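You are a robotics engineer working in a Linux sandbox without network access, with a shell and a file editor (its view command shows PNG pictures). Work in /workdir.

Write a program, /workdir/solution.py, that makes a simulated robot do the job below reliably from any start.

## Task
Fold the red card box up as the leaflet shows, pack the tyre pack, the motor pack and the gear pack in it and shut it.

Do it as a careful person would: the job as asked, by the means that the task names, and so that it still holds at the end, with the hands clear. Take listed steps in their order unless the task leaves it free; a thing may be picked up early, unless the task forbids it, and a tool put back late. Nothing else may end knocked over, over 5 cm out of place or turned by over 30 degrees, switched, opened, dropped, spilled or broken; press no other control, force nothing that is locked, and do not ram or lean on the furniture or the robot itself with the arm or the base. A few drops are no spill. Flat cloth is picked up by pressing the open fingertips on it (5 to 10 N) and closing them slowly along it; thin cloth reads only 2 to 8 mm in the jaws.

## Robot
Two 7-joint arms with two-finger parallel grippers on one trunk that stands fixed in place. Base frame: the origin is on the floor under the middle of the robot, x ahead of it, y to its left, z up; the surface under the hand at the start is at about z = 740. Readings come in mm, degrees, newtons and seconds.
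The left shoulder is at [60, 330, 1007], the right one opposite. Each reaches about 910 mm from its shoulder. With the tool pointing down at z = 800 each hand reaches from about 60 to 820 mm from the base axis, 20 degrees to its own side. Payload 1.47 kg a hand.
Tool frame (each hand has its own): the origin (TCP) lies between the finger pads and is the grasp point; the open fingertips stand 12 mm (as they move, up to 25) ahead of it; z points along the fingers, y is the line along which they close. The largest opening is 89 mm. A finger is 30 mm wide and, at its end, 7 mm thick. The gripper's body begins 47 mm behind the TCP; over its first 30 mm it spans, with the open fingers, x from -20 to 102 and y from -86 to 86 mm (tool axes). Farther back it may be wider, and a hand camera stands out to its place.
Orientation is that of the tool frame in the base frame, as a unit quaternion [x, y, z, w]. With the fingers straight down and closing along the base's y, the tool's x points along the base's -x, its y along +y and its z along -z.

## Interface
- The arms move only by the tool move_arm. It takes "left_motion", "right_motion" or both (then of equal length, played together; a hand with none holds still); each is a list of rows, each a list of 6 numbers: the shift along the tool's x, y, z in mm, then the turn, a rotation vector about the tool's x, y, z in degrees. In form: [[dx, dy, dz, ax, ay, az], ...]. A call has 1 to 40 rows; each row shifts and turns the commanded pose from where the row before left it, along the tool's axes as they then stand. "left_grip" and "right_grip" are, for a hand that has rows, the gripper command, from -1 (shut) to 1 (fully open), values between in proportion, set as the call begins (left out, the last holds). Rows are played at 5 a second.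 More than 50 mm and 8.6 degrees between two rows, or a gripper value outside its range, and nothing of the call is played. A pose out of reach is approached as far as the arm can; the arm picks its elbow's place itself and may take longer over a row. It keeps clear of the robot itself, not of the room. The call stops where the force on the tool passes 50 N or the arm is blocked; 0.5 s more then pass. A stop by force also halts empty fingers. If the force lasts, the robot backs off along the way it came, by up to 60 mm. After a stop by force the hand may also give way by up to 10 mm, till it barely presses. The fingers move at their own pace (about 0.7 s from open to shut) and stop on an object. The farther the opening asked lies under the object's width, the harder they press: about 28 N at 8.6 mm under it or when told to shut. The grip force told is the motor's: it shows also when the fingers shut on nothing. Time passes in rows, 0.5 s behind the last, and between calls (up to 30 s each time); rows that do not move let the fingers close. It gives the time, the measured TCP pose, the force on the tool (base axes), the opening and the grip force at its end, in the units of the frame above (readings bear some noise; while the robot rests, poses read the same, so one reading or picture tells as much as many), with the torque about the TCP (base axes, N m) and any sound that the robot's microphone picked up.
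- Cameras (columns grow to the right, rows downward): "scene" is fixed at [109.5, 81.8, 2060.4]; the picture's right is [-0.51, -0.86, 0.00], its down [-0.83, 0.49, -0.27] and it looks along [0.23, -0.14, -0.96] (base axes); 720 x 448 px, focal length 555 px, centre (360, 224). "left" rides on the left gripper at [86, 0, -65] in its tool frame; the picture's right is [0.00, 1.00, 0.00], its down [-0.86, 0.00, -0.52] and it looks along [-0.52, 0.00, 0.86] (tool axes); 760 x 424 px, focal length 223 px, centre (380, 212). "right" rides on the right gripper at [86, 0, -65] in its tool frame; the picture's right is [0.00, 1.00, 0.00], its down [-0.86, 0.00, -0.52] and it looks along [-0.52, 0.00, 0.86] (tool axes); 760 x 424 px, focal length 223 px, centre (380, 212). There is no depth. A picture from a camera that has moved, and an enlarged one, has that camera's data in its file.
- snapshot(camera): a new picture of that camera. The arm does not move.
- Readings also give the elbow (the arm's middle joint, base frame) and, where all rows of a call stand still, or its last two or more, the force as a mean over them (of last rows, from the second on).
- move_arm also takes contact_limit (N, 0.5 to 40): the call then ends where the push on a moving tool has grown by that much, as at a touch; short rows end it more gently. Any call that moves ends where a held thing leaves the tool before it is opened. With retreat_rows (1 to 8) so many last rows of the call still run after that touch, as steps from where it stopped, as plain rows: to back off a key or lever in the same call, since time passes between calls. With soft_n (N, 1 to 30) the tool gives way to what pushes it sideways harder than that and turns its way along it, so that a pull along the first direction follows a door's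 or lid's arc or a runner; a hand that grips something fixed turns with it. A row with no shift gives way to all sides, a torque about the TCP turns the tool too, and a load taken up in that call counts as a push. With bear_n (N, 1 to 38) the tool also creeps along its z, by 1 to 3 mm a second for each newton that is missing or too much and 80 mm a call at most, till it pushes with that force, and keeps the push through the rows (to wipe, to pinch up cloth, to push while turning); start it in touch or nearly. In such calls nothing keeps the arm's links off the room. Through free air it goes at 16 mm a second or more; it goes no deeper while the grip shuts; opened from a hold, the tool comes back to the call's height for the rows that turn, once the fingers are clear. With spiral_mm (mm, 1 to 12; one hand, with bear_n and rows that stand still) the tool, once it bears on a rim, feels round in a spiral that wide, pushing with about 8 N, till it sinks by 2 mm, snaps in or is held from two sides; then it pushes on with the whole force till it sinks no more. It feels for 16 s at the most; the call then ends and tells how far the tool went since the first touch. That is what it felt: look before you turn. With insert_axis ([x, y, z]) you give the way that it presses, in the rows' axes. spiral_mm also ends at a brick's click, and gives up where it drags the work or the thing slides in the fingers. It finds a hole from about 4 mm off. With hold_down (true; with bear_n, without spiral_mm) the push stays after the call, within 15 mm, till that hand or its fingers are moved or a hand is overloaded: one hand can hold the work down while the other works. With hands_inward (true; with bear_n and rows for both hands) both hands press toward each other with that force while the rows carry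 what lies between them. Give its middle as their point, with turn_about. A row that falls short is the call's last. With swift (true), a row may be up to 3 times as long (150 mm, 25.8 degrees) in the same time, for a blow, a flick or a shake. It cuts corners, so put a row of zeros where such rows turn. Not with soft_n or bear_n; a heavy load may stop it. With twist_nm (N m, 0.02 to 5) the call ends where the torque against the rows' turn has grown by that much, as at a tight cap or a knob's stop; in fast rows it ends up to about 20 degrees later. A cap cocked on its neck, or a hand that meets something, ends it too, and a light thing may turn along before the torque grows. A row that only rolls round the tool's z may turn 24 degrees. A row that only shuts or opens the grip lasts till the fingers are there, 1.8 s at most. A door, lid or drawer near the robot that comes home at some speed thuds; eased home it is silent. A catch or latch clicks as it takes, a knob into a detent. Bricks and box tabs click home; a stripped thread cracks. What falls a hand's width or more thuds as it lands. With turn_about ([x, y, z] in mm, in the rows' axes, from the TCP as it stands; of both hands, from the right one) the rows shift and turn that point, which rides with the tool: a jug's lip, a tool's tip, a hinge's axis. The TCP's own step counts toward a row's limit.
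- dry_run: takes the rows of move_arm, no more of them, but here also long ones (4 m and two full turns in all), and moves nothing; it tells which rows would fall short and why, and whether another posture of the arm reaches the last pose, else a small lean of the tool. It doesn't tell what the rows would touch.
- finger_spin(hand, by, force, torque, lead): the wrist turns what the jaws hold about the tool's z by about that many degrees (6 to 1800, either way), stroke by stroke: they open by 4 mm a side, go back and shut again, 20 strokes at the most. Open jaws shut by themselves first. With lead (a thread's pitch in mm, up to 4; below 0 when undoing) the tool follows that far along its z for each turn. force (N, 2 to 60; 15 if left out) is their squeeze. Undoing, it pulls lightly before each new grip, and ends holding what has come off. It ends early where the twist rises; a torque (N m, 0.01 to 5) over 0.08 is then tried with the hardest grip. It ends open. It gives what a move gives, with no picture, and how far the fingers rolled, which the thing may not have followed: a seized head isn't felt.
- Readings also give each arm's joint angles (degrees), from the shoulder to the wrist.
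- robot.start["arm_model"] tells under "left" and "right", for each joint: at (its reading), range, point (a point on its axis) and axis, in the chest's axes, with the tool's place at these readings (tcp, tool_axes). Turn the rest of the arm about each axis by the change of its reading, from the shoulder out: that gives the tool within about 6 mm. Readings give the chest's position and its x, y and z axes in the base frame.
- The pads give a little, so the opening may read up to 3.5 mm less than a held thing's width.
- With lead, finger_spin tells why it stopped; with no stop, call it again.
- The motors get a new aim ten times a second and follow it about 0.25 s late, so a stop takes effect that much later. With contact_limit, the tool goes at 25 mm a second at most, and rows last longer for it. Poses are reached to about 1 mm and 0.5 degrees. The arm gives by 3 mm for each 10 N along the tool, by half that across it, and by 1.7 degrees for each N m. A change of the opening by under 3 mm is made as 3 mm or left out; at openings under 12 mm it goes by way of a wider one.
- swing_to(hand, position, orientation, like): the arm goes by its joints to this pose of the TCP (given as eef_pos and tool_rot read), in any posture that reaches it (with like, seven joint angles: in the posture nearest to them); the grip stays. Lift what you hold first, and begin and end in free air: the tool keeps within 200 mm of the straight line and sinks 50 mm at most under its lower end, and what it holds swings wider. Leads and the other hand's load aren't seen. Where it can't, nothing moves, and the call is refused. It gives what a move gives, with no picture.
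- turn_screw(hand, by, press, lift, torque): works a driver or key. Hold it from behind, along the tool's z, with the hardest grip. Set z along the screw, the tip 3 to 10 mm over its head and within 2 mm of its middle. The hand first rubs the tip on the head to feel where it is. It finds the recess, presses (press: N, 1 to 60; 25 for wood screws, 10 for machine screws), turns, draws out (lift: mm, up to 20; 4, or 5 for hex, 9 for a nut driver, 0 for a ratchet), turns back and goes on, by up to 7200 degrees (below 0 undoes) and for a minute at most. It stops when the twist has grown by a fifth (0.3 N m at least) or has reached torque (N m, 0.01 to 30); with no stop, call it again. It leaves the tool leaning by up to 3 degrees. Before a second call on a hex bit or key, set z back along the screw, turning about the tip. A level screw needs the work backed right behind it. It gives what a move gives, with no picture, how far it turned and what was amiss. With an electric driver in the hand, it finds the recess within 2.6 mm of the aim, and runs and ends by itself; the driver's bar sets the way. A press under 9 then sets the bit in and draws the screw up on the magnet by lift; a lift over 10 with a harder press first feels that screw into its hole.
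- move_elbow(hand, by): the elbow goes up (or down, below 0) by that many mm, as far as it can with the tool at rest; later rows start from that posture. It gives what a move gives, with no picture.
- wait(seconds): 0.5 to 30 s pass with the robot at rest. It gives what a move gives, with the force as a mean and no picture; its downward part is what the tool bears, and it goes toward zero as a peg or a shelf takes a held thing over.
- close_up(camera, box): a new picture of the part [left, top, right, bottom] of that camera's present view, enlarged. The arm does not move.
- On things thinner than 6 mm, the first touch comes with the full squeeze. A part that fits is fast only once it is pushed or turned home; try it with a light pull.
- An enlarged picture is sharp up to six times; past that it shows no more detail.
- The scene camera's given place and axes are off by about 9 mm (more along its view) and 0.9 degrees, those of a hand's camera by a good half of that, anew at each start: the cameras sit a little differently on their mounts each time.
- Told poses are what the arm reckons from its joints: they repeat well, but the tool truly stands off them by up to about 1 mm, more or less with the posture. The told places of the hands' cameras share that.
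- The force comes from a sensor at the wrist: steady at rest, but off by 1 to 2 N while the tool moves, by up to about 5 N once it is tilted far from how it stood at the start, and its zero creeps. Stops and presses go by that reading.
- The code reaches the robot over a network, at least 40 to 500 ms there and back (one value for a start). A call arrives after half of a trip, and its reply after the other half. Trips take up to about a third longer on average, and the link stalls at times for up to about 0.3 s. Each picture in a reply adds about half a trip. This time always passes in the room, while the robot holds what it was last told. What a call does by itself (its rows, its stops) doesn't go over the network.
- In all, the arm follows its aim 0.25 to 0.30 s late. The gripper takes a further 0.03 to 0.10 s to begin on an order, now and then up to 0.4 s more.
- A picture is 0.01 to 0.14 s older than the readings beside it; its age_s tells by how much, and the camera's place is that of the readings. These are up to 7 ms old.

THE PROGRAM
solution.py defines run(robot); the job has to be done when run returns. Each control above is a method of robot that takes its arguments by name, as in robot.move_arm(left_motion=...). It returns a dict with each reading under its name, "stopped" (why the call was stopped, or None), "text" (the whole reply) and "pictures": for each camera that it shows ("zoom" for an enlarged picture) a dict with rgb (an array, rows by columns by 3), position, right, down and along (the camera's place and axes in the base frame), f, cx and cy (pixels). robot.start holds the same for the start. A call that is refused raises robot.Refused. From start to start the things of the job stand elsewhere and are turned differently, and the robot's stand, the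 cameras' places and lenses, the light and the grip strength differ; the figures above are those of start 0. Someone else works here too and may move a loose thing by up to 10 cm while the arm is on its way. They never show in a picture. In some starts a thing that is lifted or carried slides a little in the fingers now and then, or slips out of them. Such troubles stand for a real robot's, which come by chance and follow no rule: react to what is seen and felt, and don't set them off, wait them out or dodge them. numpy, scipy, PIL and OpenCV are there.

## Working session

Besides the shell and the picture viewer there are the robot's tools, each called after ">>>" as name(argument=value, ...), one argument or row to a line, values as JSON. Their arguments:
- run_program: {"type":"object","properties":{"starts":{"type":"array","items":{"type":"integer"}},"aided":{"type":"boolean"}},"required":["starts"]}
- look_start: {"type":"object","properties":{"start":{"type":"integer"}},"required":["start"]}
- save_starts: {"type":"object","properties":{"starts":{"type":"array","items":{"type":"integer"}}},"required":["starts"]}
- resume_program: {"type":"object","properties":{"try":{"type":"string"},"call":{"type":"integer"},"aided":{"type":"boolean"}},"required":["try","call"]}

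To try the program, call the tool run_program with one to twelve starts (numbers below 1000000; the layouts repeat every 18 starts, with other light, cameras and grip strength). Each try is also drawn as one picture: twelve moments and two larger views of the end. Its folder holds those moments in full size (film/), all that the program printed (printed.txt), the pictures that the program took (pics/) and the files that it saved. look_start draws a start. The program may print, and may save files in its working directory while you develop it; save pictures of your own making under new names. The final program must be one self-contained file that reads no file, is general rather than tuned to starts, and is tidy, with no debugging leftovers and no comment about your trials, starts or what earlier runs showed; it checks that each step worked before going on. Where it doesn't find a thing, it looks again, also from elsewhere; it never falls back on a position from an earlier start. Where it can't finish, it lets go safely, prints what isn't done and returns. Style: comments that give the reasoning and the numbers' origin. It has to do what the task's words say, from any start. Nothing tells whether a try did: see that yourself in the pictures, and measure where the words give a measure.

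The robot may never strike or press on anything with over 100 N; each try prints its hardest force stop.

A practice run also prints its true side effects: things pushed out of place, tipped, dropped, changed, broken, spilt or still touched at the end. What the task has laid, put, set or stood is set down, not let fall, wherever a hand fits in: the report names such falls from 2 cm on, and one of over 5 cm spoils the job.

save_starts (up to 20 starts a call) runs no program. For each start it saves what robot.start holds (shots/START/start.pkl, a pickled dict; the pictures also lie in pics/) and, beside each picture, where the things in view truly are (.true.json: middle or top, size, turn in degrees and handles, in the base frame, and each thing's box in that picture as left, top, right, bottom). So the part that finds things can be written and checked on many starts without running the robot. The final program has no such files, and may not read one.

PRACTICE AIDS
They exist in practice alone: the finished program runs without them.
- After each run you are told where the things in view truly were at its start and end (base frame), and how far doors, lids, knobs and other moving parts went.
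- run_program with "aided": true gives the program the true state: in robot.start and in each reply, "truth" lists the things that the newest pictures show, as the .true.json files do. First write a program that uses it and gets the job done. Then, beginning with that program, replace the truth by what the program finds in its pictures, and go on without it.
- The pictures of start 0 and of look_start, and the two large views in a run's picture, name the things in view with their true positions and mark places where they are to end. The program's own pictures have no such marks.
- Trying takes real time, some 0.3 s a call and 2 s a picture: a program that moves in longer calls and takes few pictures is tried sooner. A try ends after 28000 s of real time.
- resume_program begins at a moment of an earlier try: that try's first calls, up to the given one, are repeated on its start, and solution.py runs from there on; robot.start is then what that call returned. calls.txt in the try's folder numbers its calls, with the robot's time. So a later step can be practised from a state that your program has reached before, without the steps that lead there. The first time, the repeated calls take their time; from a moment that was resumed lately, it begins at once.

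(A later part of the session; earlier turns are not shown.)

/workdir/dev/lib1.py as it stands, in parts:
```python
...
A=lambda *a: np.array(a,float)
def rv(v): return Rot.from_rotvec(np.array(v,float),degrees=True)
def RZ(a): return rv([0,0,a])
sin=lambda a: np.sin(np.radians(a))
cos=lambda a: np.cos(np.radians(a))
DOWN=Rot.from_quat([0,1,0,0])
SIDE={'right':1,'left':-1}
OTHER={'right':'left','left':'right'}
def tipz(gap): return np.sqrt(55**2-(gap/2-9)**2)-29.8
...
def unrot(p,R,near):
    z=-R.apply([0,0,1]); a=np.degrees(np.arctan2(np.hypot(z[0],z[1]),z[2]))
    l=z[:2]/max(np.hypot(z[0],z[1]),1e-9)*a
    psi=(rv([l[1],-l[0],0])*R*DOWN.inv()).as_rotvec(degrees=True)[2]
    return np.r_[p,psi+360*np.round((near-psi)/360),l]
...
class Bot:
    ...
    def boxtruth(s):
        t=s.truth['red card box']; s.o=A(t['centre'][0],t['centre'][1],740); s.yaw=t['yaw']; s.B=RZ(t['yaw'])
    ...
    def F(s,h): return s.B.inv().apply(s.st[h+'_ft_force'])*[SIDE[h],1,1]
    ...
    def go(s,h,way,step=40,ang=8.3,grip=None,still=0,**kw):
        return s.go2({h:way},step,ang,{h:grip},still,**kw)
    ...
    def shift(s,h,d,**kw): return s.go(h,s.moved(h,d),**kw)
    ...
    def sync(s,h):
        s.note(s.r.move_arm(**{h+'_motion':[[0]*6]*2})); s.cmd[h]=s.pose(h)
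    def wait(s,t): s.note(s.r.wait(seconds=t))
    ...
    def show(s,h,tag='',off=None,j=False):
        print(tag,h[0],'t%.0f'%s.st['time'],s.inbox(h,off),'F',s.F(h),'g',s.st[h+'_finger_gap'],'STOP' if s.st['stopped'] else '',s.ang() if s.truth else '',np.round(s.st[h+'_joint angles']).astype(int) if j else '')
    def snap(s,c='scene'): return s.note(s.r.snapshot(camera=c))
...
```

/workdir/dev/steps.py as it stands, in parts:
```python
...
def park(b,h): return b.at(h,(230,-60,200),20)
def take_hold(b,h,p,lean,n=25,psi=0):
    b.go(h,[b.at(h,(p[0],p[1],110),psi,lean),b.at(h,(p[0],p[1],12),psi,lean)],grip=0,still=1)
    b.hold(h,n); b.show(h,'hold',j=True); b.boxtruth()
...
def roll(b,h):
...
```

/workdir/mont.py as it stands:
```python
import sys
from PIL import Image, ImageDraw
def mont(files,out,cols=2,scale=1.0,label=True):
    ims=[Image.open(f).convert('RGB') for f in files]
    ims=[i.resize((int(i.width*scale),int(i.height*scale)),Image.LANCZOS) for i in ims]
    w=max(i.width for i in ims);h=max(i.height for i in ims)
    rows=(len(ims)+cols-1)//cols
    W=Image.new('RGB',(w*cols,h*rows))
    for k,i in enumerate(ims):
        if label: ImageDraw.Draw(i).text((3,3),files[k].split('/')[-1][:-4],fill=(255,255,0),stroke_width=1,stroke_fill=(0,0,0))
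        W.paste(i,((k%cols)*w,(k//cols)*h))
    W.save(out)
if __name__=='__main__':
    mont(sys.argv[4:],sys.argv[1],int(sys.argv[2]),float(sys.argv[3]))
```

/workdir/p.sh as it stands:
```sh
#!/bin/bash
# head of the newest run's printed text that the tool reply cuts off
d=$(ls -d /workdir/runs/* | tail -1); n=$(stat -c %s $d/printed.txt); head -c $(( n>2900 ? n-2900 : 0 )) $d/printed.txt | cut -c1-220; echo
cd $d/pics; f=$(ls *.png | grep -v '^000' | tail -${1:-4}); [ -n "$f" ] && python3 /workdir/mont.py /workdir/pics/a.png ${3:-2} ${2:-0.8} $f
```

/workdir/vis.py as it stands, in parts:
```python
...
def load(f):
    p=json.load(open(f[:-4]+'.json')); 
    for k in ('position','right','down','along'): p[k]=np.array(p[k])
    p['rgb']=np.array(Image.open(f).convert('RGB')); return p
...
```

```bash
cd /workdir; python3 mont.py pics/a.png 2 1.0 runs/003_start0/pics/018_zoom.png runs/003_start0/pics/019_zoom.png runs/003_start0/pics/020_zoom.png runs/003_start0/pics/022_zoom.png runs/003_start0/pics/023_zoom.png runs/003_start0/pics/024_zoom.png; python3 mont.py pics/b.png 2 1.0 runs/012_start5/pics/095_zoom.png runs/012_start5/pics/129_right.png runs/012_start5/pics/141_right.png runs/012_start5/pics/142_left.png; python3 -c "
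import json;d=json.load(open('shots/5/pics/000_scene.true.json'));
for t in d['things']: print(t)"
```

```text
{'name': 'red card box', 'centre': [422.0, 102.0, 741.0], 'size': [173.0, 123.0, 3.0], 'yaw': -90.0, 'tilt': 0, 'foot_top_z': [740.0, 743.0], 'box': [276, 222, 354, 296]}
{'name': 'tyre pack', 'centre': [435.0, -186.0, 751.0], 'size': [56.0, 44.0, 22.0], 'yaw': -72.0, 'tilt': 0, 'foot_top_z': [740.0, 762.0], 'box': [345, 347, 383, 387]}
{'name': 'red card box inside', 'top': [424.0, 102.0, 743.0], 'size': [146.0, 86.0], 'yaw': -90.0}
{'name': 'motor pack', 'centre': [506.0, 319.0, 752.0], 'size': [50.0, 30.0, 24.0], 'yaw': 82.0, 'tilt': 0, 'foot_top_z': [740.0, 764.0], 'box': [317, 186, 330, 191]}
{'name': 'gear pack', 'centre': [587.0, 300.0, 750.0], 'size': [48.0, 28.0, 20.0], 'yaw': -127.0, 'tilt': 0, 'foot_top_z': [740.0, 760.0]}
{'name': 'red card box right side', 'centre': [421.0, -5.0, 741.0], 'moves': 'turns', 'axis': [-1.0, 0.01, 0.0], 'pivot': [421.0, 16.0, 741.0], 'now': 0.0, 'shut_open': [90.0, 0.0], 'box': [297, 281, 359, 311]}
{'name': 'red card box right back ear', 'centre': [503.0, -5.0, 741.0], 'handles': [[520.0, -1.0, 741.0]], 'moves': 'turns', 'axis': [-0.01, -1.0, 0.0], 'pivot': [479.0, -6.0, 741.0], 'now': 0.0, 'shut_open': [90.0, 0.0], 'box': [353, 276, 379, 295]}
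{'name': 'red card box right front ear', 'centre': [337.0, -4.0, 741.0], 'handles': [[318.0, 0.0, 741.0]], 'moves': 'turns', 'axis': [0.01, 1.0, 0.0], 'pivot': [363.0, -5.0, 741.0], 'now': -0.0, 'shut_open': [90.0, 0.0], 'box': [272, 296, 302, 315]}
{'name': 'red card box right lid wing', 'centre': [583.0, 4.0, 741.0], 'handles': [[592.0, -6.0, 741.0]], 'moves': 'turns', 'axis': [-1.0, 0.01, 0.0], 'pivot': [581.0, 19.0, 741.0], 'now': 0.0, 'shut_open': [90.0, 0.0], 'box': [375, 261, 419, 281]}
{'name': 'red card box back wall', 'centre': [504.0, 102.0, 741.0], 'moves': 'turns', 'axis': [-0.01, -1.0, 0.0], 'pivot': [483.0, 102.0, 741.0], 'now': -0.0, 'shut_open': [90.0, 0.0], 'box': [330, 219, 373, 280]}
{'name': 'red card box front wall', 'centre': [340.0, 103.0, 741.0], 'moves': 'turns', 'axis': [0.01, 1.0, 0.0], 'pivot': [360.0, 103.0, 741.0], 'now': -0.0, 'shut_open': [90.0, 0.0], 'box': [257, 235, 296, 302]}
{'name': 'red card box lid', 'centre': [581.0, 101.0, 741.0], 'moves': 'turns', 'axis': [-0.01, -1.0, 0.0], 'pivot': [524.0, 102.0, 741.0], 'now': -0.0, 'shut_open': [90.0, 0.0], 'box': [349, 208, 422, 274]}
{'name': 'scrap tray', 'centre': [520.0, 450.0, 751.0], 'size': [110.0, 90.0, 22.0], 'yaw': -93.0, 'tilt': 0, 'foot_top_z': [740.0, 762.0]}
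{'name': 'red card box wall top', 'centre': [316.0, 103.0, 741.0], 'moves': 'turns', 'axis': [0.01, 1.0, 0.0], 'pivot': [319.0, 103.0, 741.0], 'now': -0.0, 'shut_open': [90.0, 0.0], 'box': [255, 240, 275, 301]}
{'name': 'red thumb nut', 'centre': [540.0, 587.0, 791.0], 'size': [26.0, 26.0, 15.0], 'yaw': -90.0, 'tilt': 0, 'foot_top_z': [783.0, 798.0]}
{'name': 'red card box inner wall', 'centre': [292.0, 103.0, 741.0], 'handles': [[280.0, 103.0, 741.0]], 'moves': 'turns', 'axis': [0.01, 1.0, 0.0], 'pivot': [313.0, 103.0, 741.0], 'now': -0.0, 'shut_open': [90.0, 0.0], 'box': [237, 241, 272, 305]}
```

View /workdir/pics/a.png

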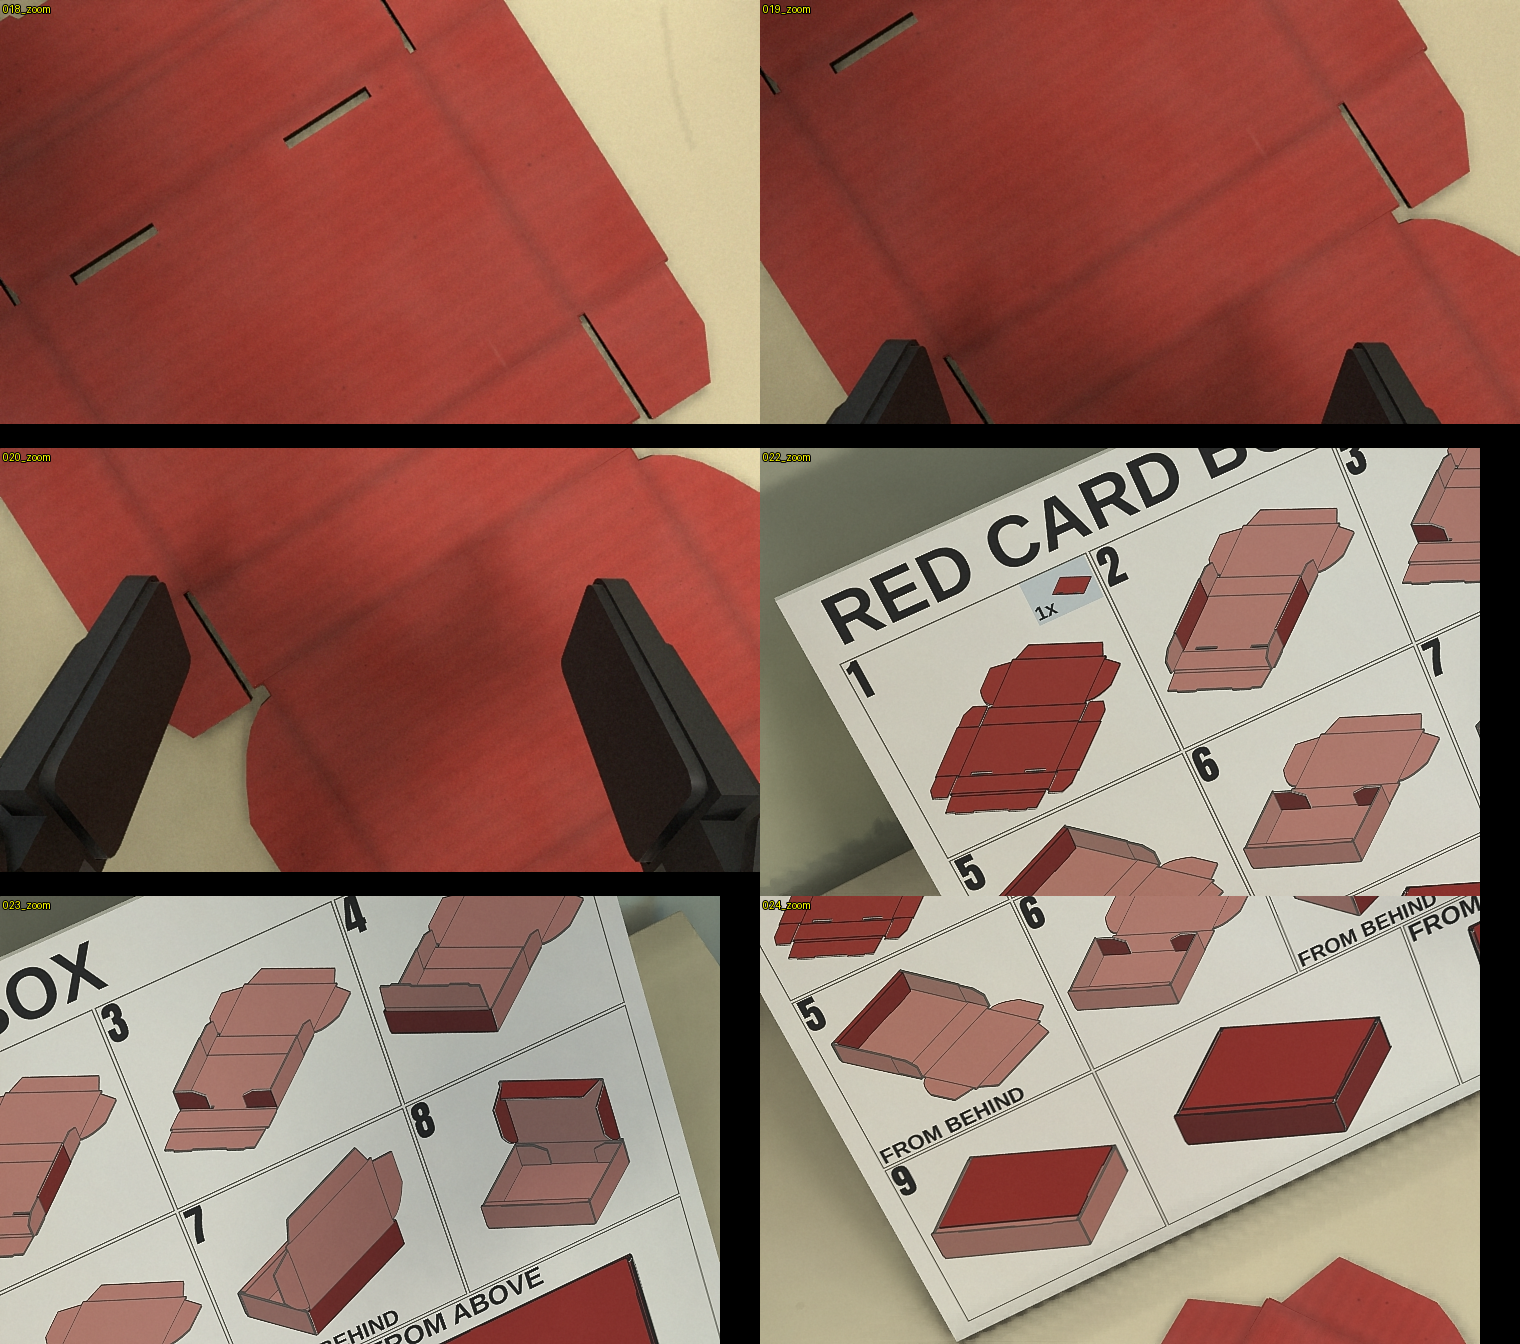

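View /workdir/pics/b.png

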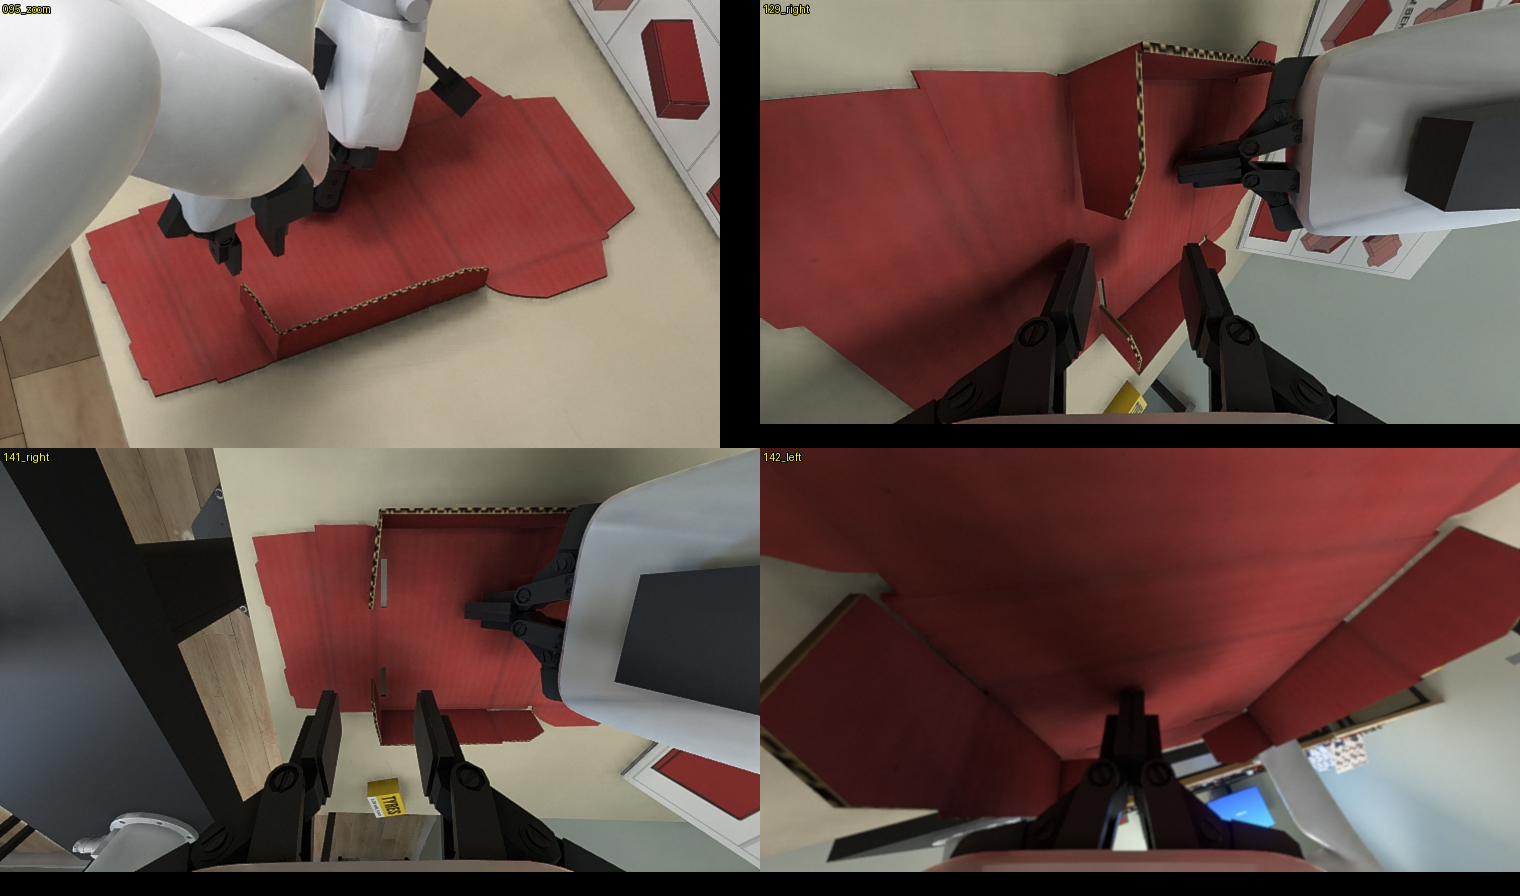

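```bash
cd /workdir; cat >> dev/steps.py <<'EOF'
def tip(b,h,front,ang=45,y=0,pre=20,wait=1):
    "grip side wall, tip the box over the front/back crease"
    m=-1 if front else 1
    def P(a,up=0,out=0):
        R0=rv([0,8,0])*rv([m*pre,0,0])
        p=rv([0,8,0]).apply([0,y,14])+[86.5,0,1.5]+R0.apply([0,0,out])
        piv=A(0,m*61.6,1.5); Rt=rv([-m*a,0,0])
        return Rt.apply(p-piv)+piv+[0,0,up],Rt*R0
    def Q(a,up=0,out=0):
        p,R=P(a,up,out); M=np.diag([SIDE[h],1,1.]); 
        Rw=b.B*Rot.from_matrix(M@R.as_matrix()@M)*b.B.inv()*RZ(b.yaw+90)*DOWN
        return unrot(b.o+b.B.apply(M@p)-Rw.apply([0,0,tipz(0)]),Rw,b.yaw+90)
    b.go(h,[Q(0,out=70),Q(0)],grip=30,still=1); b.show(h,'straddle',j=True)
    b.go(h,Q(0),grip=0,still=3); b.show(h,'grip')
    for e in range(15,ang+1,15):
        b.go(h,[Q(a,up=min(2,a/10)) for a in np.linspace(e-15,e,4)[1:]],still=1); b.show(h,'tip%d'%e); print('     T',b.st[h+'_wrist_torque'])
    b.snap(OTHER[h])
    b.wait(wait)
    b.go(h,[Q(a,up=min(2,a/10)) for a in np.linspace(ang,0,8)[1:]],still=1); b.show(h,'back')
    b.go(h,Q(0),grip=25,still=2)
    b.go(h,Q(0,out=70)); b.show(h,'free',j=True); b.boxtruth()
def raise_front(b,h):
    G=70; E=(0,-G/2,tipz(G)); Y=-61.7
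    at=lambda y,z,l: b.at(h,(0,y,z),90,(0,-l),E)
    P=lambda a,r=72: at(Y-r*cos(a)-2*sin(a),1.5+r*sin(a)-2*cos(a),35)
    b.go(h,[at(-165,90,35),at(-160,6,35),at(-136,6,35)],grip=G); b.show(h,'under',E)
    for e in (40,70,95):
        b.go(h,[P(a) for a in range(e-30,e+1,5)],step=10,still=1); b.show(h,'raise',E,j=True)
    b.wait(10)
    b.go(h,[P(a) for a in range(80,39,-10)]+[at(-150,60,35)],step=20); b.show(h,'free',E)
EOF
cat > dev/e4.py <<'EOF'
def run(robot):
    b=Bot(robot)
    b.go('right',park(b,'right'))
    b.sync('left'); b.shift('left',(0,0,110)); b.sync('left')
    tip(b,'left',True)
    take_hold(b,'left',(30,20),(15,25),psi=180)
    raise_front(b,'right')
    roll(b,'right')
    b.snap('right'); b.snap('left')
EOF
sed -i 's/^    print(b.st\[.text.\])$//' dev/steps.py
cat dev/lib1.py dev/steps.py dev/e4.py > solution.py
```

```text
(no output)
```

>>> resume_program(
  try="011_start5",
  call=71,
  aided=true,
)

```text
start 5: the program ran to its end; ended at 304 s after 42 calls; force stops 2, the hardest at 55 N; side effects: post box is still touched; picture: runs/013_start5/film.png
truly, at the start (base frame, mm): red card box middle [422.0, 102.0, 741.0], turned -90.0 degrees; tyre pack middle [435.0, -186.0, 751.0], turned -72.0 degrees; red card box inside top [424.0, 102.0, 743.0], turned -90.0 degrees; motor pack middle [506.0, 319.0, 752.0], turned 82.0 degrees; gear pack middle [587.0, 300.0, 750.0], turned -127.0 degrees; red card box right side middle [421.0, -5.0, 741.0], turned to 0.0 degrees (shut 90.0, open 0.0); red card box right back ear middle [503.0, -5.0, 741.0], turned to 0.0 degrees (shut 90.0, open 0.0); red card box right front ear middle [337.0, -4.0, 741.0], turned to -0.0 degrees (shut 90.0, open 0.0); red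 card box right lid wing middle [583.0, 4.0, 741.0], turned to 0.0 degrees (shut 90.0, open 0.0); red card box back wall middle [504.0, 102.0, 741.0], turned to -0.0 degrees (shut 90.0, open 0.0); red card box front wall middle [340.0, 103.0, 741.0], turned to -0.0 degrees (shut 90.0, open 0.0); red card box lid middle [581.0, 101.0, 741.0], turned to -0.0 degrees (shut 90.0, open 0.0); scrap tray middle [520.0, 450.0, 751.0], turned -93.0 degrees; red card box wall top middle [316.0, 103.0, 741.0], turned to -0.0 degrees (shut 90.0, open 0.0); red thumb nut middle [540.0, 587.0, 791.0], turned -90.0 degrees; red card box inner wall middle [292.0, 103.0, 741.0], turned to -0.0 degrees (shut 90.0, open 0.0)
truly, at the end (base frame, mm): red card box middle [458.0, 65.0, 741.0], turned -86.0 degrees; tyre pack middle [435.0, -186.0, 751.0], turned -72.0 degrees; red card box inside top [460.0, 65.0, 743.0], turned -86.0 degrees; red card box inner wall middle [381.0, 59.0, 801.0], turned to 22.2 degrees (shut 90.0, open 0.0); red card box left side middle [452.0, 155.0, 762.0], turned to 79.8 degrees (shut 90.0, open 0.0); red card box back wall middle [541.0, 71.0, 741.0], turned to 0.0 degrees (shut 90.0, open 0.0); red card box left back ear middle [534.0, 160.0, 762.0], turned to -0.3 degrees (shut 90.0, open 0.0); red card box wall top middle [374.0, 59.0, 779.0], turned to 34.1 degrees (shut 90.0, open 0.0); red card box front wall middle [385.0, 60.0, 758.0], turned to 55.1 degrees (shut 90.0, open 0.0); red card box left front ear middle [393.0, 125.0, 766.0], turned to 82.9 degrees (shut 90.0, open 0.0); red card box right front ear middle [402.0, -4.0, 766.0], turned to 82.5 degrees (shut 90.0, open 0.0); red card box lid middle [617.0, 76.0, 742.0], turned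 to -0.0 degrees (shut 90.0, open 0.0); red card box right side middle [465.0, -25.0, 762.0], turned to 79.9 degrees (shut 90.0, open 0.0); red card box right back ear middle [546.0, -20.0, 761.0], turned to -0.6 degrees (shut 90.0, open 0.0); red card box left lid wing middle [613.0, 173.0, 742.0], turned to 0.0 degrees (shut 90.0, open 0.0); red card box right lid wing middle [627.0, -21.0, 742.0], turned to 0.1 degrees (shut 90.0, open 0.0)
truly, parts that move: red card box right side turns from 90 (shut) to 0 (open) degrees: 0 at the start, 0 to 84 on the way, 79.9 at the end; red card box right back ear turns from 90 (shut) to 0 (open) degrees: 0 at the start, -0.7 to 0 on the way, -0.6 at the end; red card box right front ear turns from 90 (shut) to 0 (open) degrees: -0 at the start, -0 to 125.2 on the way, 82.5 at the end; red card box right lid wing turns from 90 (shut) to 0 (open) degrees: 0 at the start, 0 to 0.1 on the way, 0.1 at the end; red card box back wall turns from 90 (shut) to 0 (open) degrees: -0 at the start, -0.6 to 0.3 on the way, 0 at the end; red card box front wall turns from 90 (shut) to 0 (open) degrees: -0 at the start, -0 to 95.9 on the way, 55.1 at the end; red card box lid turns from 90 (shut) to 0 (open) degrees: -0 at the start, -0.1 to 0.1 on the way, -0 at the end; red card box wall top turns from 90 (shut) to 0 (open) degrees: -0 at the start, -0 to 63.7 on the way, 34.1 at the end
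.3  72.1] F [ 0.6 -1.1  0.7] g 46.0  fW=85 inW=3 LfE=88 LS=78 RfE=88 RS=78 Wtop=3 box 463 65 -85  
push r t279 [  0.8 -51.8  70.2] F [ 1.2 -2.1  2.8] g 46.0  fW=93 inW=6 LfE=103 LS=78 RfE=103 RS=77 Wtop=8 box 463 65 -85  
push r t281 [  0.4 -38.7  64.4] F [ 1.6 -2.2  6.5] g 46.8  fW=96 inW=12 LfE=120 LS=76 RfE=121 RS=76 Wtop=22 box 463 65 -85  
push r t283 [  0.2 -29.6  52.7] F [ 0.4 -0.1  7.8] g 47.2  fW=96 inW=12 LfE=117 LS=75 RfE=120 RS=76 Wtop=52 box 463 65 -85  
pinch r t285 [  0.2 -28.7  49.2] F [ 4.3 -6.3 17.2] g 42.8  fW=96 inW=14 LfE=121 LS=77 RfE=121 RS=77 Wtop=57 box 463 65 -85  
  !! off right 13 [-69.1, -32.7, 122.9, 135.6, -20.6, 5.7, -11.1]
pinch r t287 [ -0.  -28.2  47.9] F [ 7.3 -7.7 26.6] g 37.2  fW=96 inW=16 LfE=123 LS=79 RfE=123 RS=79 Wtop=59 box 463 65 -85  
  !! off right 18 [-79.6, -26.5, 132.0, 133.1, -19.3, 11.1, -17.2]
pinch r t290 [ -0.4 -28.4  46.4] F [ 9.5 -4.9 33.4] g 32.0  fW=95 inW=20 LfE=124 LS=80 RfE=125 RS=80 Wtop=61 box 463 65 -85  
  !! off right 22 [-92.2, -22.4, 143.7, 130.1, -13.4, 17.3, -26.8]
pinch r t292 [ -0.4 -29.1  45.3] F [10.7 -4.3 38.7] g 28.8  fW=94 inW=29 LfE=124 LS=81 RfE=125 RS=81 Wtop=57 box 463 65 -85  
  !! off right 26 [-104.7, -20.9, 155.2, 125.9, -6.7, 24.5, -35.7]
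pinch r t294 [ -0.6 -29.7  44.5] F [11.2 -3.4 40.3] g 27.2  fW=94 inW=35 LfE=125 LS=82 RfE=125 RS=82 Wtop=55 box 463 65 -85  
  !! off right 29 [-106.1, -22.4, 155.3, 121.2, 5.3, 31.9, -47.4]
pinch r t296 [ -0.8 -30.   44.3] F [13.5 -5.1 44.1] g 26.0  fW=93 inW=36 LfE=125 LS=83 RfE=125 RS=83 Wtop=55 box 463 65 -85  
  !! ['stopped in row 4 (right hand): the force on the tool passed its limit at 50 N (the readings are from after the stop); the commanded pose is now the me']
pinch r t298 [ -1.4 -36.5  48.1] F [ 0.9 -0.1  4.2] g 9.2 STOP fW=92 inW=26 LfE=104 LS=82 RfE=104 RS=82 Wtop=58 box 465 65 -85  
  !! ['stopped in row 3 (right hand): the force on the tool passed its limit at 55 N (the readings are from after the stop); the commanded pose is now the me']
pinch r t299 [ -2.5 -41.4  47.9] F [ 1.1 -2.5  4.7] g 0.0 STOP fW=91 inW=25 LfE=99 LS=82 RfE=99 RS=83 Wtop=56 box 465 66 -85  
open r t302 [ -3.7 -35.8  17.7] F [-1.   1.1  6.7] g 43.2  fW=78 inW=43 LfE=88 LS=84 RfE=88 RS=84 Wtop=64 box 458 65 -86  
  !! ['stopped in row 2 (right hand): the held thing left the tool; the commanded pose is now the measured one']
free r t303 [ -0.2 -57.6  93.9] F [-0.4  0.1  0. ] g 40.4 STOP fW=55 inW=22 LfE=83 LS=80 RfE=82 RS=80 Wtop=34 box 458 65 -86
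```

```bash
cd /workdir; ./p.sh 4 1.0 2
```

```text
  !! off left 12 [-20.7, 27.6, 43.8, 107.8, 6.3, 67.5, 24.3]
straddle l t217 [89.   0.2 15.3] F [ 0.9  0.6 -0.1] g 30.0  LfE=83 LS=80 RfE=82 RS=80 box 458 66 -85  [ -47   53   70  119  -38   63 -131]
grip l t219 [88.9  0.  15.4] F [ 0.8  0.8 -0.2] g 2.8  LfE=83 LS=82 RfE=82 RS=80 box 457 66 -85  
tip15 l t221 [88.9 -5.7 33.1] F [0.7 1.4 1.7] g 2.8  fW=11 LfE=83 LS=82 RfE=82 RS=80 Wtop=2 box 456 66 -85 15 
     T [-0.13, 0.29, 0.0]
tip30 l t223 [ 89.  -15.   47.1] F [-0.1  1.6  2.2] g 3.2  fW=24 LfE=82 LS=82 RfE=82 RS=80 Wtop=3 box 450 66 -85 29 
     T [-0.14, 0.31, 0.05]
tip45 l t225 [ 89.4 -27.5  57.5] F [0.2 1.5 3.1] g 3.2  fW=40 LfE=82 LS=82 RfE=82 RS=80 Wtop=4 box 441 65 -84 44 
     T [-0.22, 0.15, 0.06]
back l t230 [89.3 -0.3 15.4] F [0.9 0.3 0.7] g 2.8  fW=19 LfE=82 LS=82 RfE=82 RS=80 box 459 67 -85  
free l t234 [98.1 23.7 79.3] F [ 0.8  0.8 -0.5] g 24.8  fW=19 LfE=82 LS=80 RfE=82 RS=80 box 459 67 -85  [ -49   48   75  113  -31   71 -135]
hold l t243 [30.1 20.8  8.6] F [ 7.4 -7.3 25.6] g 0.0  fW=19 LfE=82 LS=80 RfE=82 RS=80 box 459 66 -85  [-15  38  37 109   2  56  23]
under r t248 [   0.2 -134.1    4.8] F [0.3 0.8 0.6] g 70.0  fW=19 LfE=82 LS=80 RfE=82 RS=80 box 460 66 -85  
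raise r t250 [   0.5 -116.8   45.4] F [ 0.9 -0.3 -0.1] g 70.0  fW=37 inW=4 LfE=82 LS=80 RfE=82 RS=80 Wtop=5 box 461 66 -85  [-51 -30 111 141 -16   9 -13]
raise r t253 [ -0.1 -86.9  67.5] F [ 1.3 -1.3  0.2] g 70.4  fW=64 inW=5 LfE=83 LS=80 RfE=83 RS=79 Wtop=6 box 461 65 -85  [-56 -28 111 138 -17  12 -17]
raise r t256 [ -0.7 -56.3  73.5] F [-0.  -1.4  2.3] g 70.4  fW=89 inW=5 LfE=89 LS=78 RfE=89 RS=78 Wtop=6 box 462 65 -85  [-64 -28 116 134 -16  12 -21]
free r t269 [   1.  -148.5   59.3] F [0.2 0.5 0.6] g 70.0  fW=50 LfE=83 LS=78 RfE=82 RS=78 
```

View /workdir/pics/a.png

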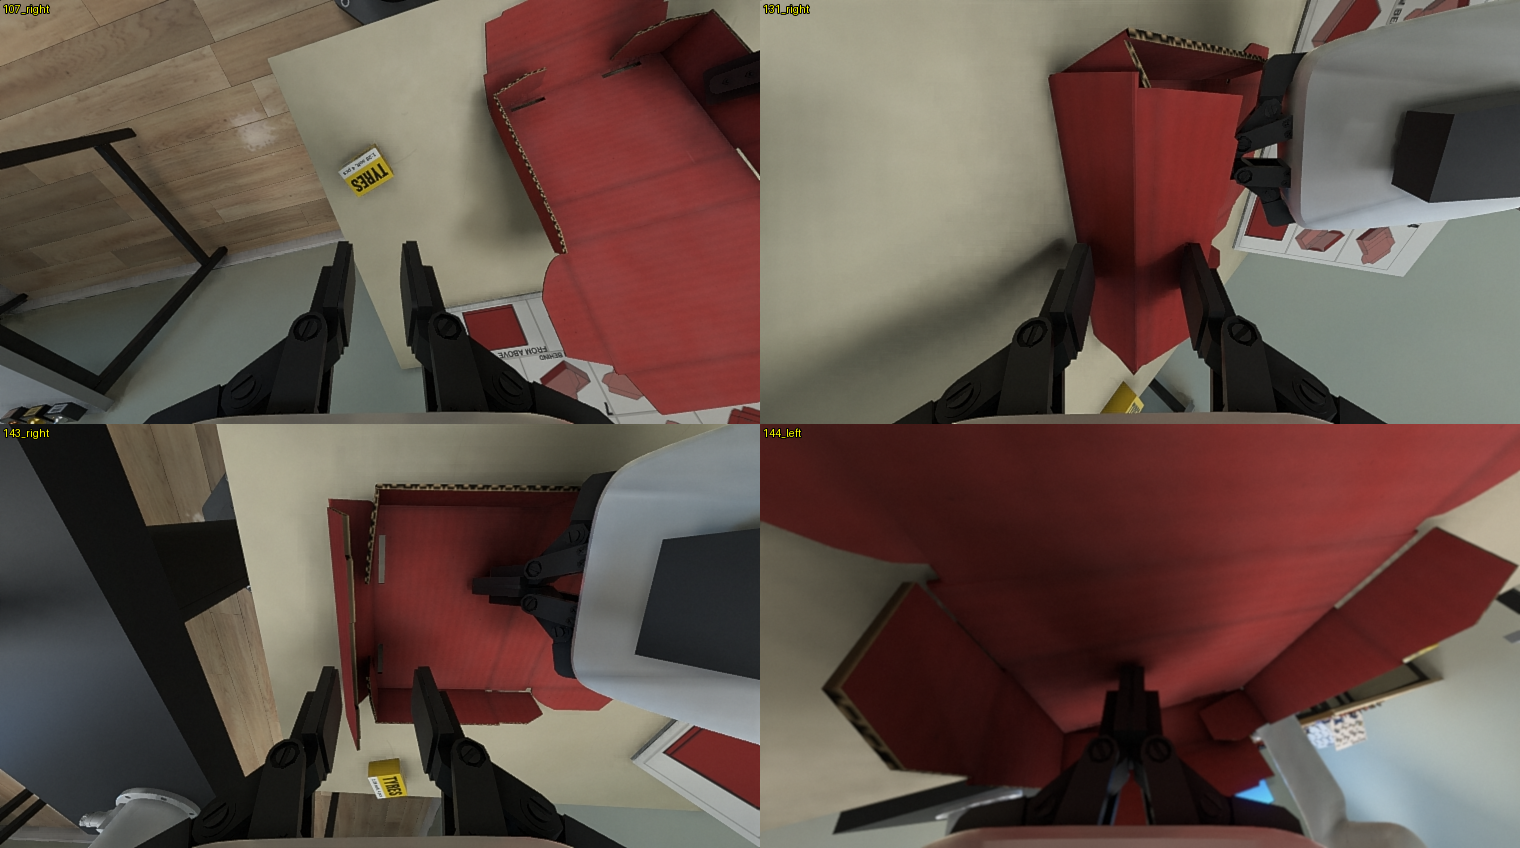

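```bash
cd /workdir; head -40 runs/011_start5/calls.txt | cut -c1-150; grep -n -E "over|free" runs/011_start5/printed.txt runs/00[6-9]*/printed.txt runs/010*/printed.txt | cut -c1-200 | head -40
```

```text
1 8.8 s move_arm
2 10.0 s move_arm
3 13.4 s move_arm
4 15.6 s move_arm
5 18.2 s move_arm
6 19.8 s move_arm
7 21.1 s move_arm
8 23.0 s move_arm
9 25.2 s move_arm
10 27.9 s move_arm
11 29.5 s move_arm
12 30.8 s move_arm
13 32.8 s move_arm
14 35.1 s move_arm
15 36.9 s move_arm
16 38.5 s move_arm
17 39.8 s move_arm
18 42.6 s move_arm
19 46.3 s move_arm
20 48.5 s move_arm
21 51.2 s move_arm
22 53.0 s move_arm
23 54.9 s move_arm
24 57.2 s move_arm
25 59.7 s move_arm
26 63.4 s move_arm
27 74.3 s wait
28 76.7 s move_arm
29 78.3 s move_arm
30 79.7 s move_arm
31 81.9 s move_arm
32 88.7 s move_arm
33 90.8 s move_arm
34 93.3 s move_arm
35 95.4 s move_arm
36 97.3 s move_arm
37 99.7 s move_arm
38 102.5 s move_arm
39 106.3 s move_arm
40 117.2 s wait
runs/011_start5/printed.txt:12:over r t63 [65.8 -0.7 22.8] F [ 2.5 -0.6  3.2] g 70.4  RS=134 box 453 65 -86  [ -28   42   60  131   -9   14 -154]
runs/011_start5/printed.txt:13:free r t77 [119.9  -0.9  80.6] F [-0.1  0.1 -0.6] g 70.0  RS=80 box 453 65 -86  
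runs/011_start5/printed.txt:19:over l t106 [66.4  0.2 23.1] F [3.8 1.2 3.1] g 70.8  LS=134 RS=80 box 456 67 -85  [ -60   42   71  145  -19   14 -154]
runs/011_start5/printed.txt:20:free l t120 [120.3  -1.3  80.5] F [1.2 0.6 0. ] g 70.0  LS=80 RS=80 box 456 67 -85  
runs/011_start5/printed.txt:33:free l t150 [ 52.6 -61.6  89.9] F [1.1 0.3 0. ] g 24.8  LfE=83 LS=80 RS=80 box 456 68 -84  [-38 -18  69 144  34  43 -85]
runs/011_start5/printed.txt:48:free r t202 [ 53.4 -62.1  89.5] F [ 0.4 -0.1 -0.2] g 24.8  LfE=83 LS=80 RfE=82 RS=80 box 458 66 -85  [ 19   9  24 129   4  40 -61]
runs/010_start5/printed.txt:11:over r t54 [67.   0.3 21.4] F [0.1 0.1 0.1] g 70.0  RS=4 box 442 75 -88  [ -26   40   60  133   -9   10 -151]
runs/010_start5/printed.txt:12:free r t68 [120.8   1.6  79.6] F [ 0.1  0.2 -0.2] g 70.0  RS=4 box 442 75 -89  
runs/010_start5/printed.txt:17:over l t92 [67.8 -0.3 22.7] F [6.8 0.3 4.5] g 70.8  LS=134 RS=4 box 445 77 -88  [ -68   56   74  143  -49   24 -136]
runs/010_start5/printed.txt:18:free l t106 [120.2  -0.2  78.6] F [1.1 0.2 0.5] g 70.0  LS=80 RS=4 box 445 77 -88  
runs/010_start5/printed.txt:28:free l t132 [ 75.6 -89.3  89.2] F [0.6 0.1 0.1] g 0.0  LfE=7 LS=80 RS=6 box 473 54 -77  
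runs/010_start5/printed.txt:53:free r t167 [ 79.3 -78.9  87.1] F [ 0.1  0.2 -0.1] g 0.0  LfE=7 LS=80 RS=6 box 475 52 -78  
```

```bash
cd /workdir; cat > dev/e5.py <<'EOF'
def run(robot):
    b=Bot(robot); h='right'
    G=70; E=(0,-G/2,tipz(G))
    at=lambda x,z,l: b.at(h,(x,0,z),0,(l,0),E)
    P=lambda a,r=29: at(86.5+r*cos(a)+2*sin(a),1.5+r*sin(a)-2*cos(a),35)
    def out():
        b.go(h,[P(a) for a in range(120,59,-20)],step=20); b.show(h,'free',E)
    def inn(e): b.go(h,[P(a) for a in range(60,e+1,10)],step=8,still=1); b.show(h,'over',E)
    out(); b.wait(20); b.show(h,'later',E)
    inn(140); out()
    inn(140); b.wait(30); b.show(h,'w',E); out()
    inn(140); b.wait(30); b.wait(30); b.wait(30); b.show(h,'w',E); out(); b.wait(30); b.show(h,'later',E)
    inn(140)
    for a in (145,150,155,160,165,170):
        b.go(h,P(a),still=2); b.show(h,'o%d'%a,E)
        if np.linalg.norm(b.F(h))>30: break
    b.snap('left')
    b.wait(10); b.show(h,'w',E); out()
EOF
cat dev/lib1.py dev/steps.py dev/e5.py > solution.py
```

```text
(no output)
```

>>> resume_program(
  try="011_start5",
  call=26,
  aided=true,
)

```text
start 5: the program ran to its end; ended at 282 s after 23 calls; force stops 0; side effects: post box is still touched; picture: runs/014_start5/film.png
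truly, at the start (base frame, mm): red card box middle [422.0, 102.0, 741.0], turned -90.0 degrees; tyre pack middle [435.0, -186.0, 751.0], turned -72.0 degrees; red card box inside top [424.0, 102.0, 743.0], turned -90.0 degrees; motor pack middle [506.0, 319.0, 752.0], turned 82.0 degrees; gear pack middle [587.0, 300.0, 750.0], turned -127.0 degrees; red card box right side middle [421.0, -5.0, 741.0], turned to 0.0 degrees (shut 90.0, open 0.0); red card box right back ear middle [503.0, -5.0, 741.0], turned to 0.0 degrees (shut 90.0, open 0.0); red card box right front ear middle [337.0, -4.0, 741.0], turned to -0.0 degrees (shut 90.0, open 0.0); red card box right lid wing middle [583.0, 4.0, 741.0], turned to 0.0 degrees (shut 90.0, open 0.0); red card box back wall middle [504.0, 102.0, 741.0], turned to -0.0 degrees (shut 90.0, open 0.0); red card box front wall middle [340.0, 103.0, 741.0], turned to -0.0 degrees (shut 90.0, open 0.0); red card box lid middle [581.0, 101.0, 741.0], turned to -0.0 degrees (shut 90.0, open 0.0); scrap tray middle [520.0, 450.0, 751.0], turned -93.0 degrees; red card box wall top middle [316.0, 103.0, 741.0], turned to -0.0 degrees (shut 90.0, open 0.0); red thumb nut middle [540.0, 587.0, 791.0], turned -90.0 degrees; red card box inner wall middle [292.0, 103.0, 741.0], turned to -0.0 degrees (shut 90.0, open 0.0)
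truly, at the end (base frame, mm): red card box middle [456.0, 66.0, 741.0], turned -86.0 degrees; tyre pack middle [435.0, -186.0, 751.0], turned -72.0 degrees; red card box inside top [457.0, 66.0, 743.0], turned -86.0 degrees; motor pack middle [506.0, 319.0, 752.0], turned 82.0 degrees; gear pack middle [587.0, 300.0, 750.0], turned -127.0 degrees; red card box right side middle [463.0, -22.0, 762.0], turned to 86.6 degrees (shut 90.0, open 0.0); red card box left side middle [448.0, 173.0, 742.0], turned to 0.4 degrees (shut 90.0, open 0.0); red card box back wall middle [538.0, 72.0, 741.0], turned to 0.1 degrees (shut 90.0, open 0.0); red card box right front ear middle [380.0, -33.0, 762.0], turned to -11.7 degrees (shut 90.0, open 0.0); red card box right back ear middle [544.0, -20.0, 761.0], turned to -11.7 degrees (shut 90.0, open 0.0); red card box left back ear middle [529.0, 179.0, 742.0], turned to 0.3 degrees (shut 90.0, open 0.0); red card box front wall middle [374.0, 59.0, 742.0], turned to 0.0 degrees (shut 90.0, open 0.0); red card box left front ear middle [364.0, 166.0, 742.0], turned to -0.0 degrees (shut 90.0, open 0.0); red card box wall top middle [350.0, 58.0, 742.0], turned to -0.0 degrees (shut 90.0, open 0.0); red card box inner wall middle [327.0, 56.0, 742.0], turned to -0.0 degrees (shut 90.0, open 0.0); red card box lid middle [615.0, 78.0, 742.0], turned to -0.1 degrees (shut 90.0, open 0.0)
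truly, parts that move: red card box right side turns from 90 (shut) to 0 (open) degrees: 0 at the start, 0 to 145.4 on the way, 86.6 at the end; red card box right back ear turns from 90 (shut) to 0 (open) degrees: 0 at the start, -26.1 to 0.2 on the way, -11.7 at the end; red card box right front ear turns from 90 (shut) to 0 (open) degrees: -0 at the start, -26.1 to -0 on the way, -11.7 at the end; red card box right lid wing turns from 90 (shut) to 0 (open) degrees: 0 at the start, 0 to 0.1 on the way, 0.1 at the end; red card box back wall turns from 90 (shut) to 0 (open) degrees: -0 at the start, -0 to 0.1 on the way, 0.1 at the end; red card box front wall turns from 90 (shut) to 0 (open) degrees: -0 at the start, -0 to 0.1 on the way, 0 at the end; red card box lid turns from 90 (shut) to 0 (open) degrees: -0 at the start, -0.1 to -0 on the way, -0.1 at the end; red card box wall top turns from 90 (shut) to 0 (open) degrees: -0 at the start, -0 to -0 on the way, -0 at the end
free r t65 [101.9  -0.6  24.1] F [ 0.   0.2 -0.6] g 70.0  RS=69 box 453 65 -86  
later r t86 [102.   -0.4  24.2] F [-0.1  0.3 -0.5] g 70.0  RS=69 box 454 65 -86  
over r t89 [66.9 -0.  21.7] F [3.3 0.3 2.8] g 70.4  RS=135 box 454 65 -86  
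free r t91 [102.1  -0.4  23.9] F [-0.3  0.3 -0.5] g 70.0  RS=73 box 454 65 -86  
over r t94 [66.8  0.1 21.5] F [ 4.2 -0.7  3. ] g 70.8  RbE=-2 RfE=-2 RS=135 box 454 65 -86  
w r t125 [66.8  0.6 21.5] F [3.8 0.  2.7] g 70.8  RbE=-2 RfE=-2 RS=135 box 454 65 -86  
free r t127 [102.4  -0.4  24. ] F [ 0.   0.1 -0.6] g 70.0  RS=80 box 454 65 -86  
over r t130 [66.6 -0.2 21.7] F [ 3.1 -2.   2.9] g 70.4  RbE=-2 RfE=-2 RS=135 box 454 65 -86  
w r t223 [66.8  0.9 21.9] F [ 2.4 -0.2  2. ] g 70.4  RbE=-2 RfE=-2 RS=135 box 455 65 -86  
free r t225 [102.3  -0.8  23.7] F [ 0.1  0.4 -0.2] g 70.0  RS=80 box 455 65 -86  
later r t256 [102.3  -0.4  23.9] F [-0.1  0.3 -0.5] g 70.0  RS=80 box 455 65 -86  
over r t258 [67.   0.2 21.8] F [3.2 0.2 2.4] g 70.4  RS=135 box 456 65 -86  
o145 r t260 [66.4  0.2 19.8] F [ 5.2 -1.4  3.8] g 71.2  RbE=-6 RfE=-6 RS=137 box 456 65 -86  
o150 r t262 [66.1  0.4 18.4] F [ 6.9 -1.3  4.9] g 71.6  RbE=-10 RfE=-10 RS=139 box 456 65 -86  
o155 r t263 [66.3  0.3 16.1] F [ 9.1 -2.3  5.6] g 72.0  RbE=-15 RfE=-15 RS=142 box 456 65 -86  
o160 r t265 [66.1  0.6 14.1] F [11.6 -3.4  6.3] g 72.8  RbE=-18 RfE=-18 RS=143 box 456 65 -86  
o165 r t266 [66.5  0.5 11. ] F [13.5 -3.6  6.8] g 73.6  RbE=-23 RfE=-23 RS=145 box 456 65 -86  
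o170 r t268 [64.8  2.5  8.8] F [11.4 -0.9  4.6] g 73.2  RbE=-26 RfE=-26 RS=145 box 456 65 -86  
w r t279 [63.5  2.7  8.8] F [9.  0.1 3.8] g 72.8  RbE=-26 RfE=-26 RS=145 box 456 66 -86  
free r t282 [102.9  -0.7  24.4] F [-0.2 -0.1 -0.9] g 69.6  RbE=-12 RfE=-12 RS=87 box 456 66 -86
```

```bash
cd /workdir; cat > dev/e5.py <<'EOF'
def run(robot):
    b=Bot(robot); h='right'
    G=70; E=(0,-G/2,tipz(G))
    at=lambda x,z,l: b.at(h,(x,0,z),0,(l,0),E)
    P=lambda a,r=29: at(86.5+r*cos(a)+2*sin(a),1.5+r*sin(a)-2*cos(a),35)
    def out():
        b.go(h,[P(a) for a in range(120,59,-20)],step=20); b.show(h,'free',E)
    b.go(h,[P(a,31) for a in range(20,61,10)]+[P(a,34) for a in range(70,131,10)],step=8,still=1); b.show(h,'over',E)
    for z in (24,20,17,14,11,8,5):
        b.go(h,at(58,z,35),still=2); b.show(h,'z%d'%z,E)
        if np.linalg.norm(b.F(h))>30 or b.truth['right side']['now']>150: break
    b.snap('left')
    b.wait(10); b.show(h,'w',E); out()
EOF
cat dev/lib1.py dev/steps.py dev/e5.py > solution.py
```

```text
(no output)
```

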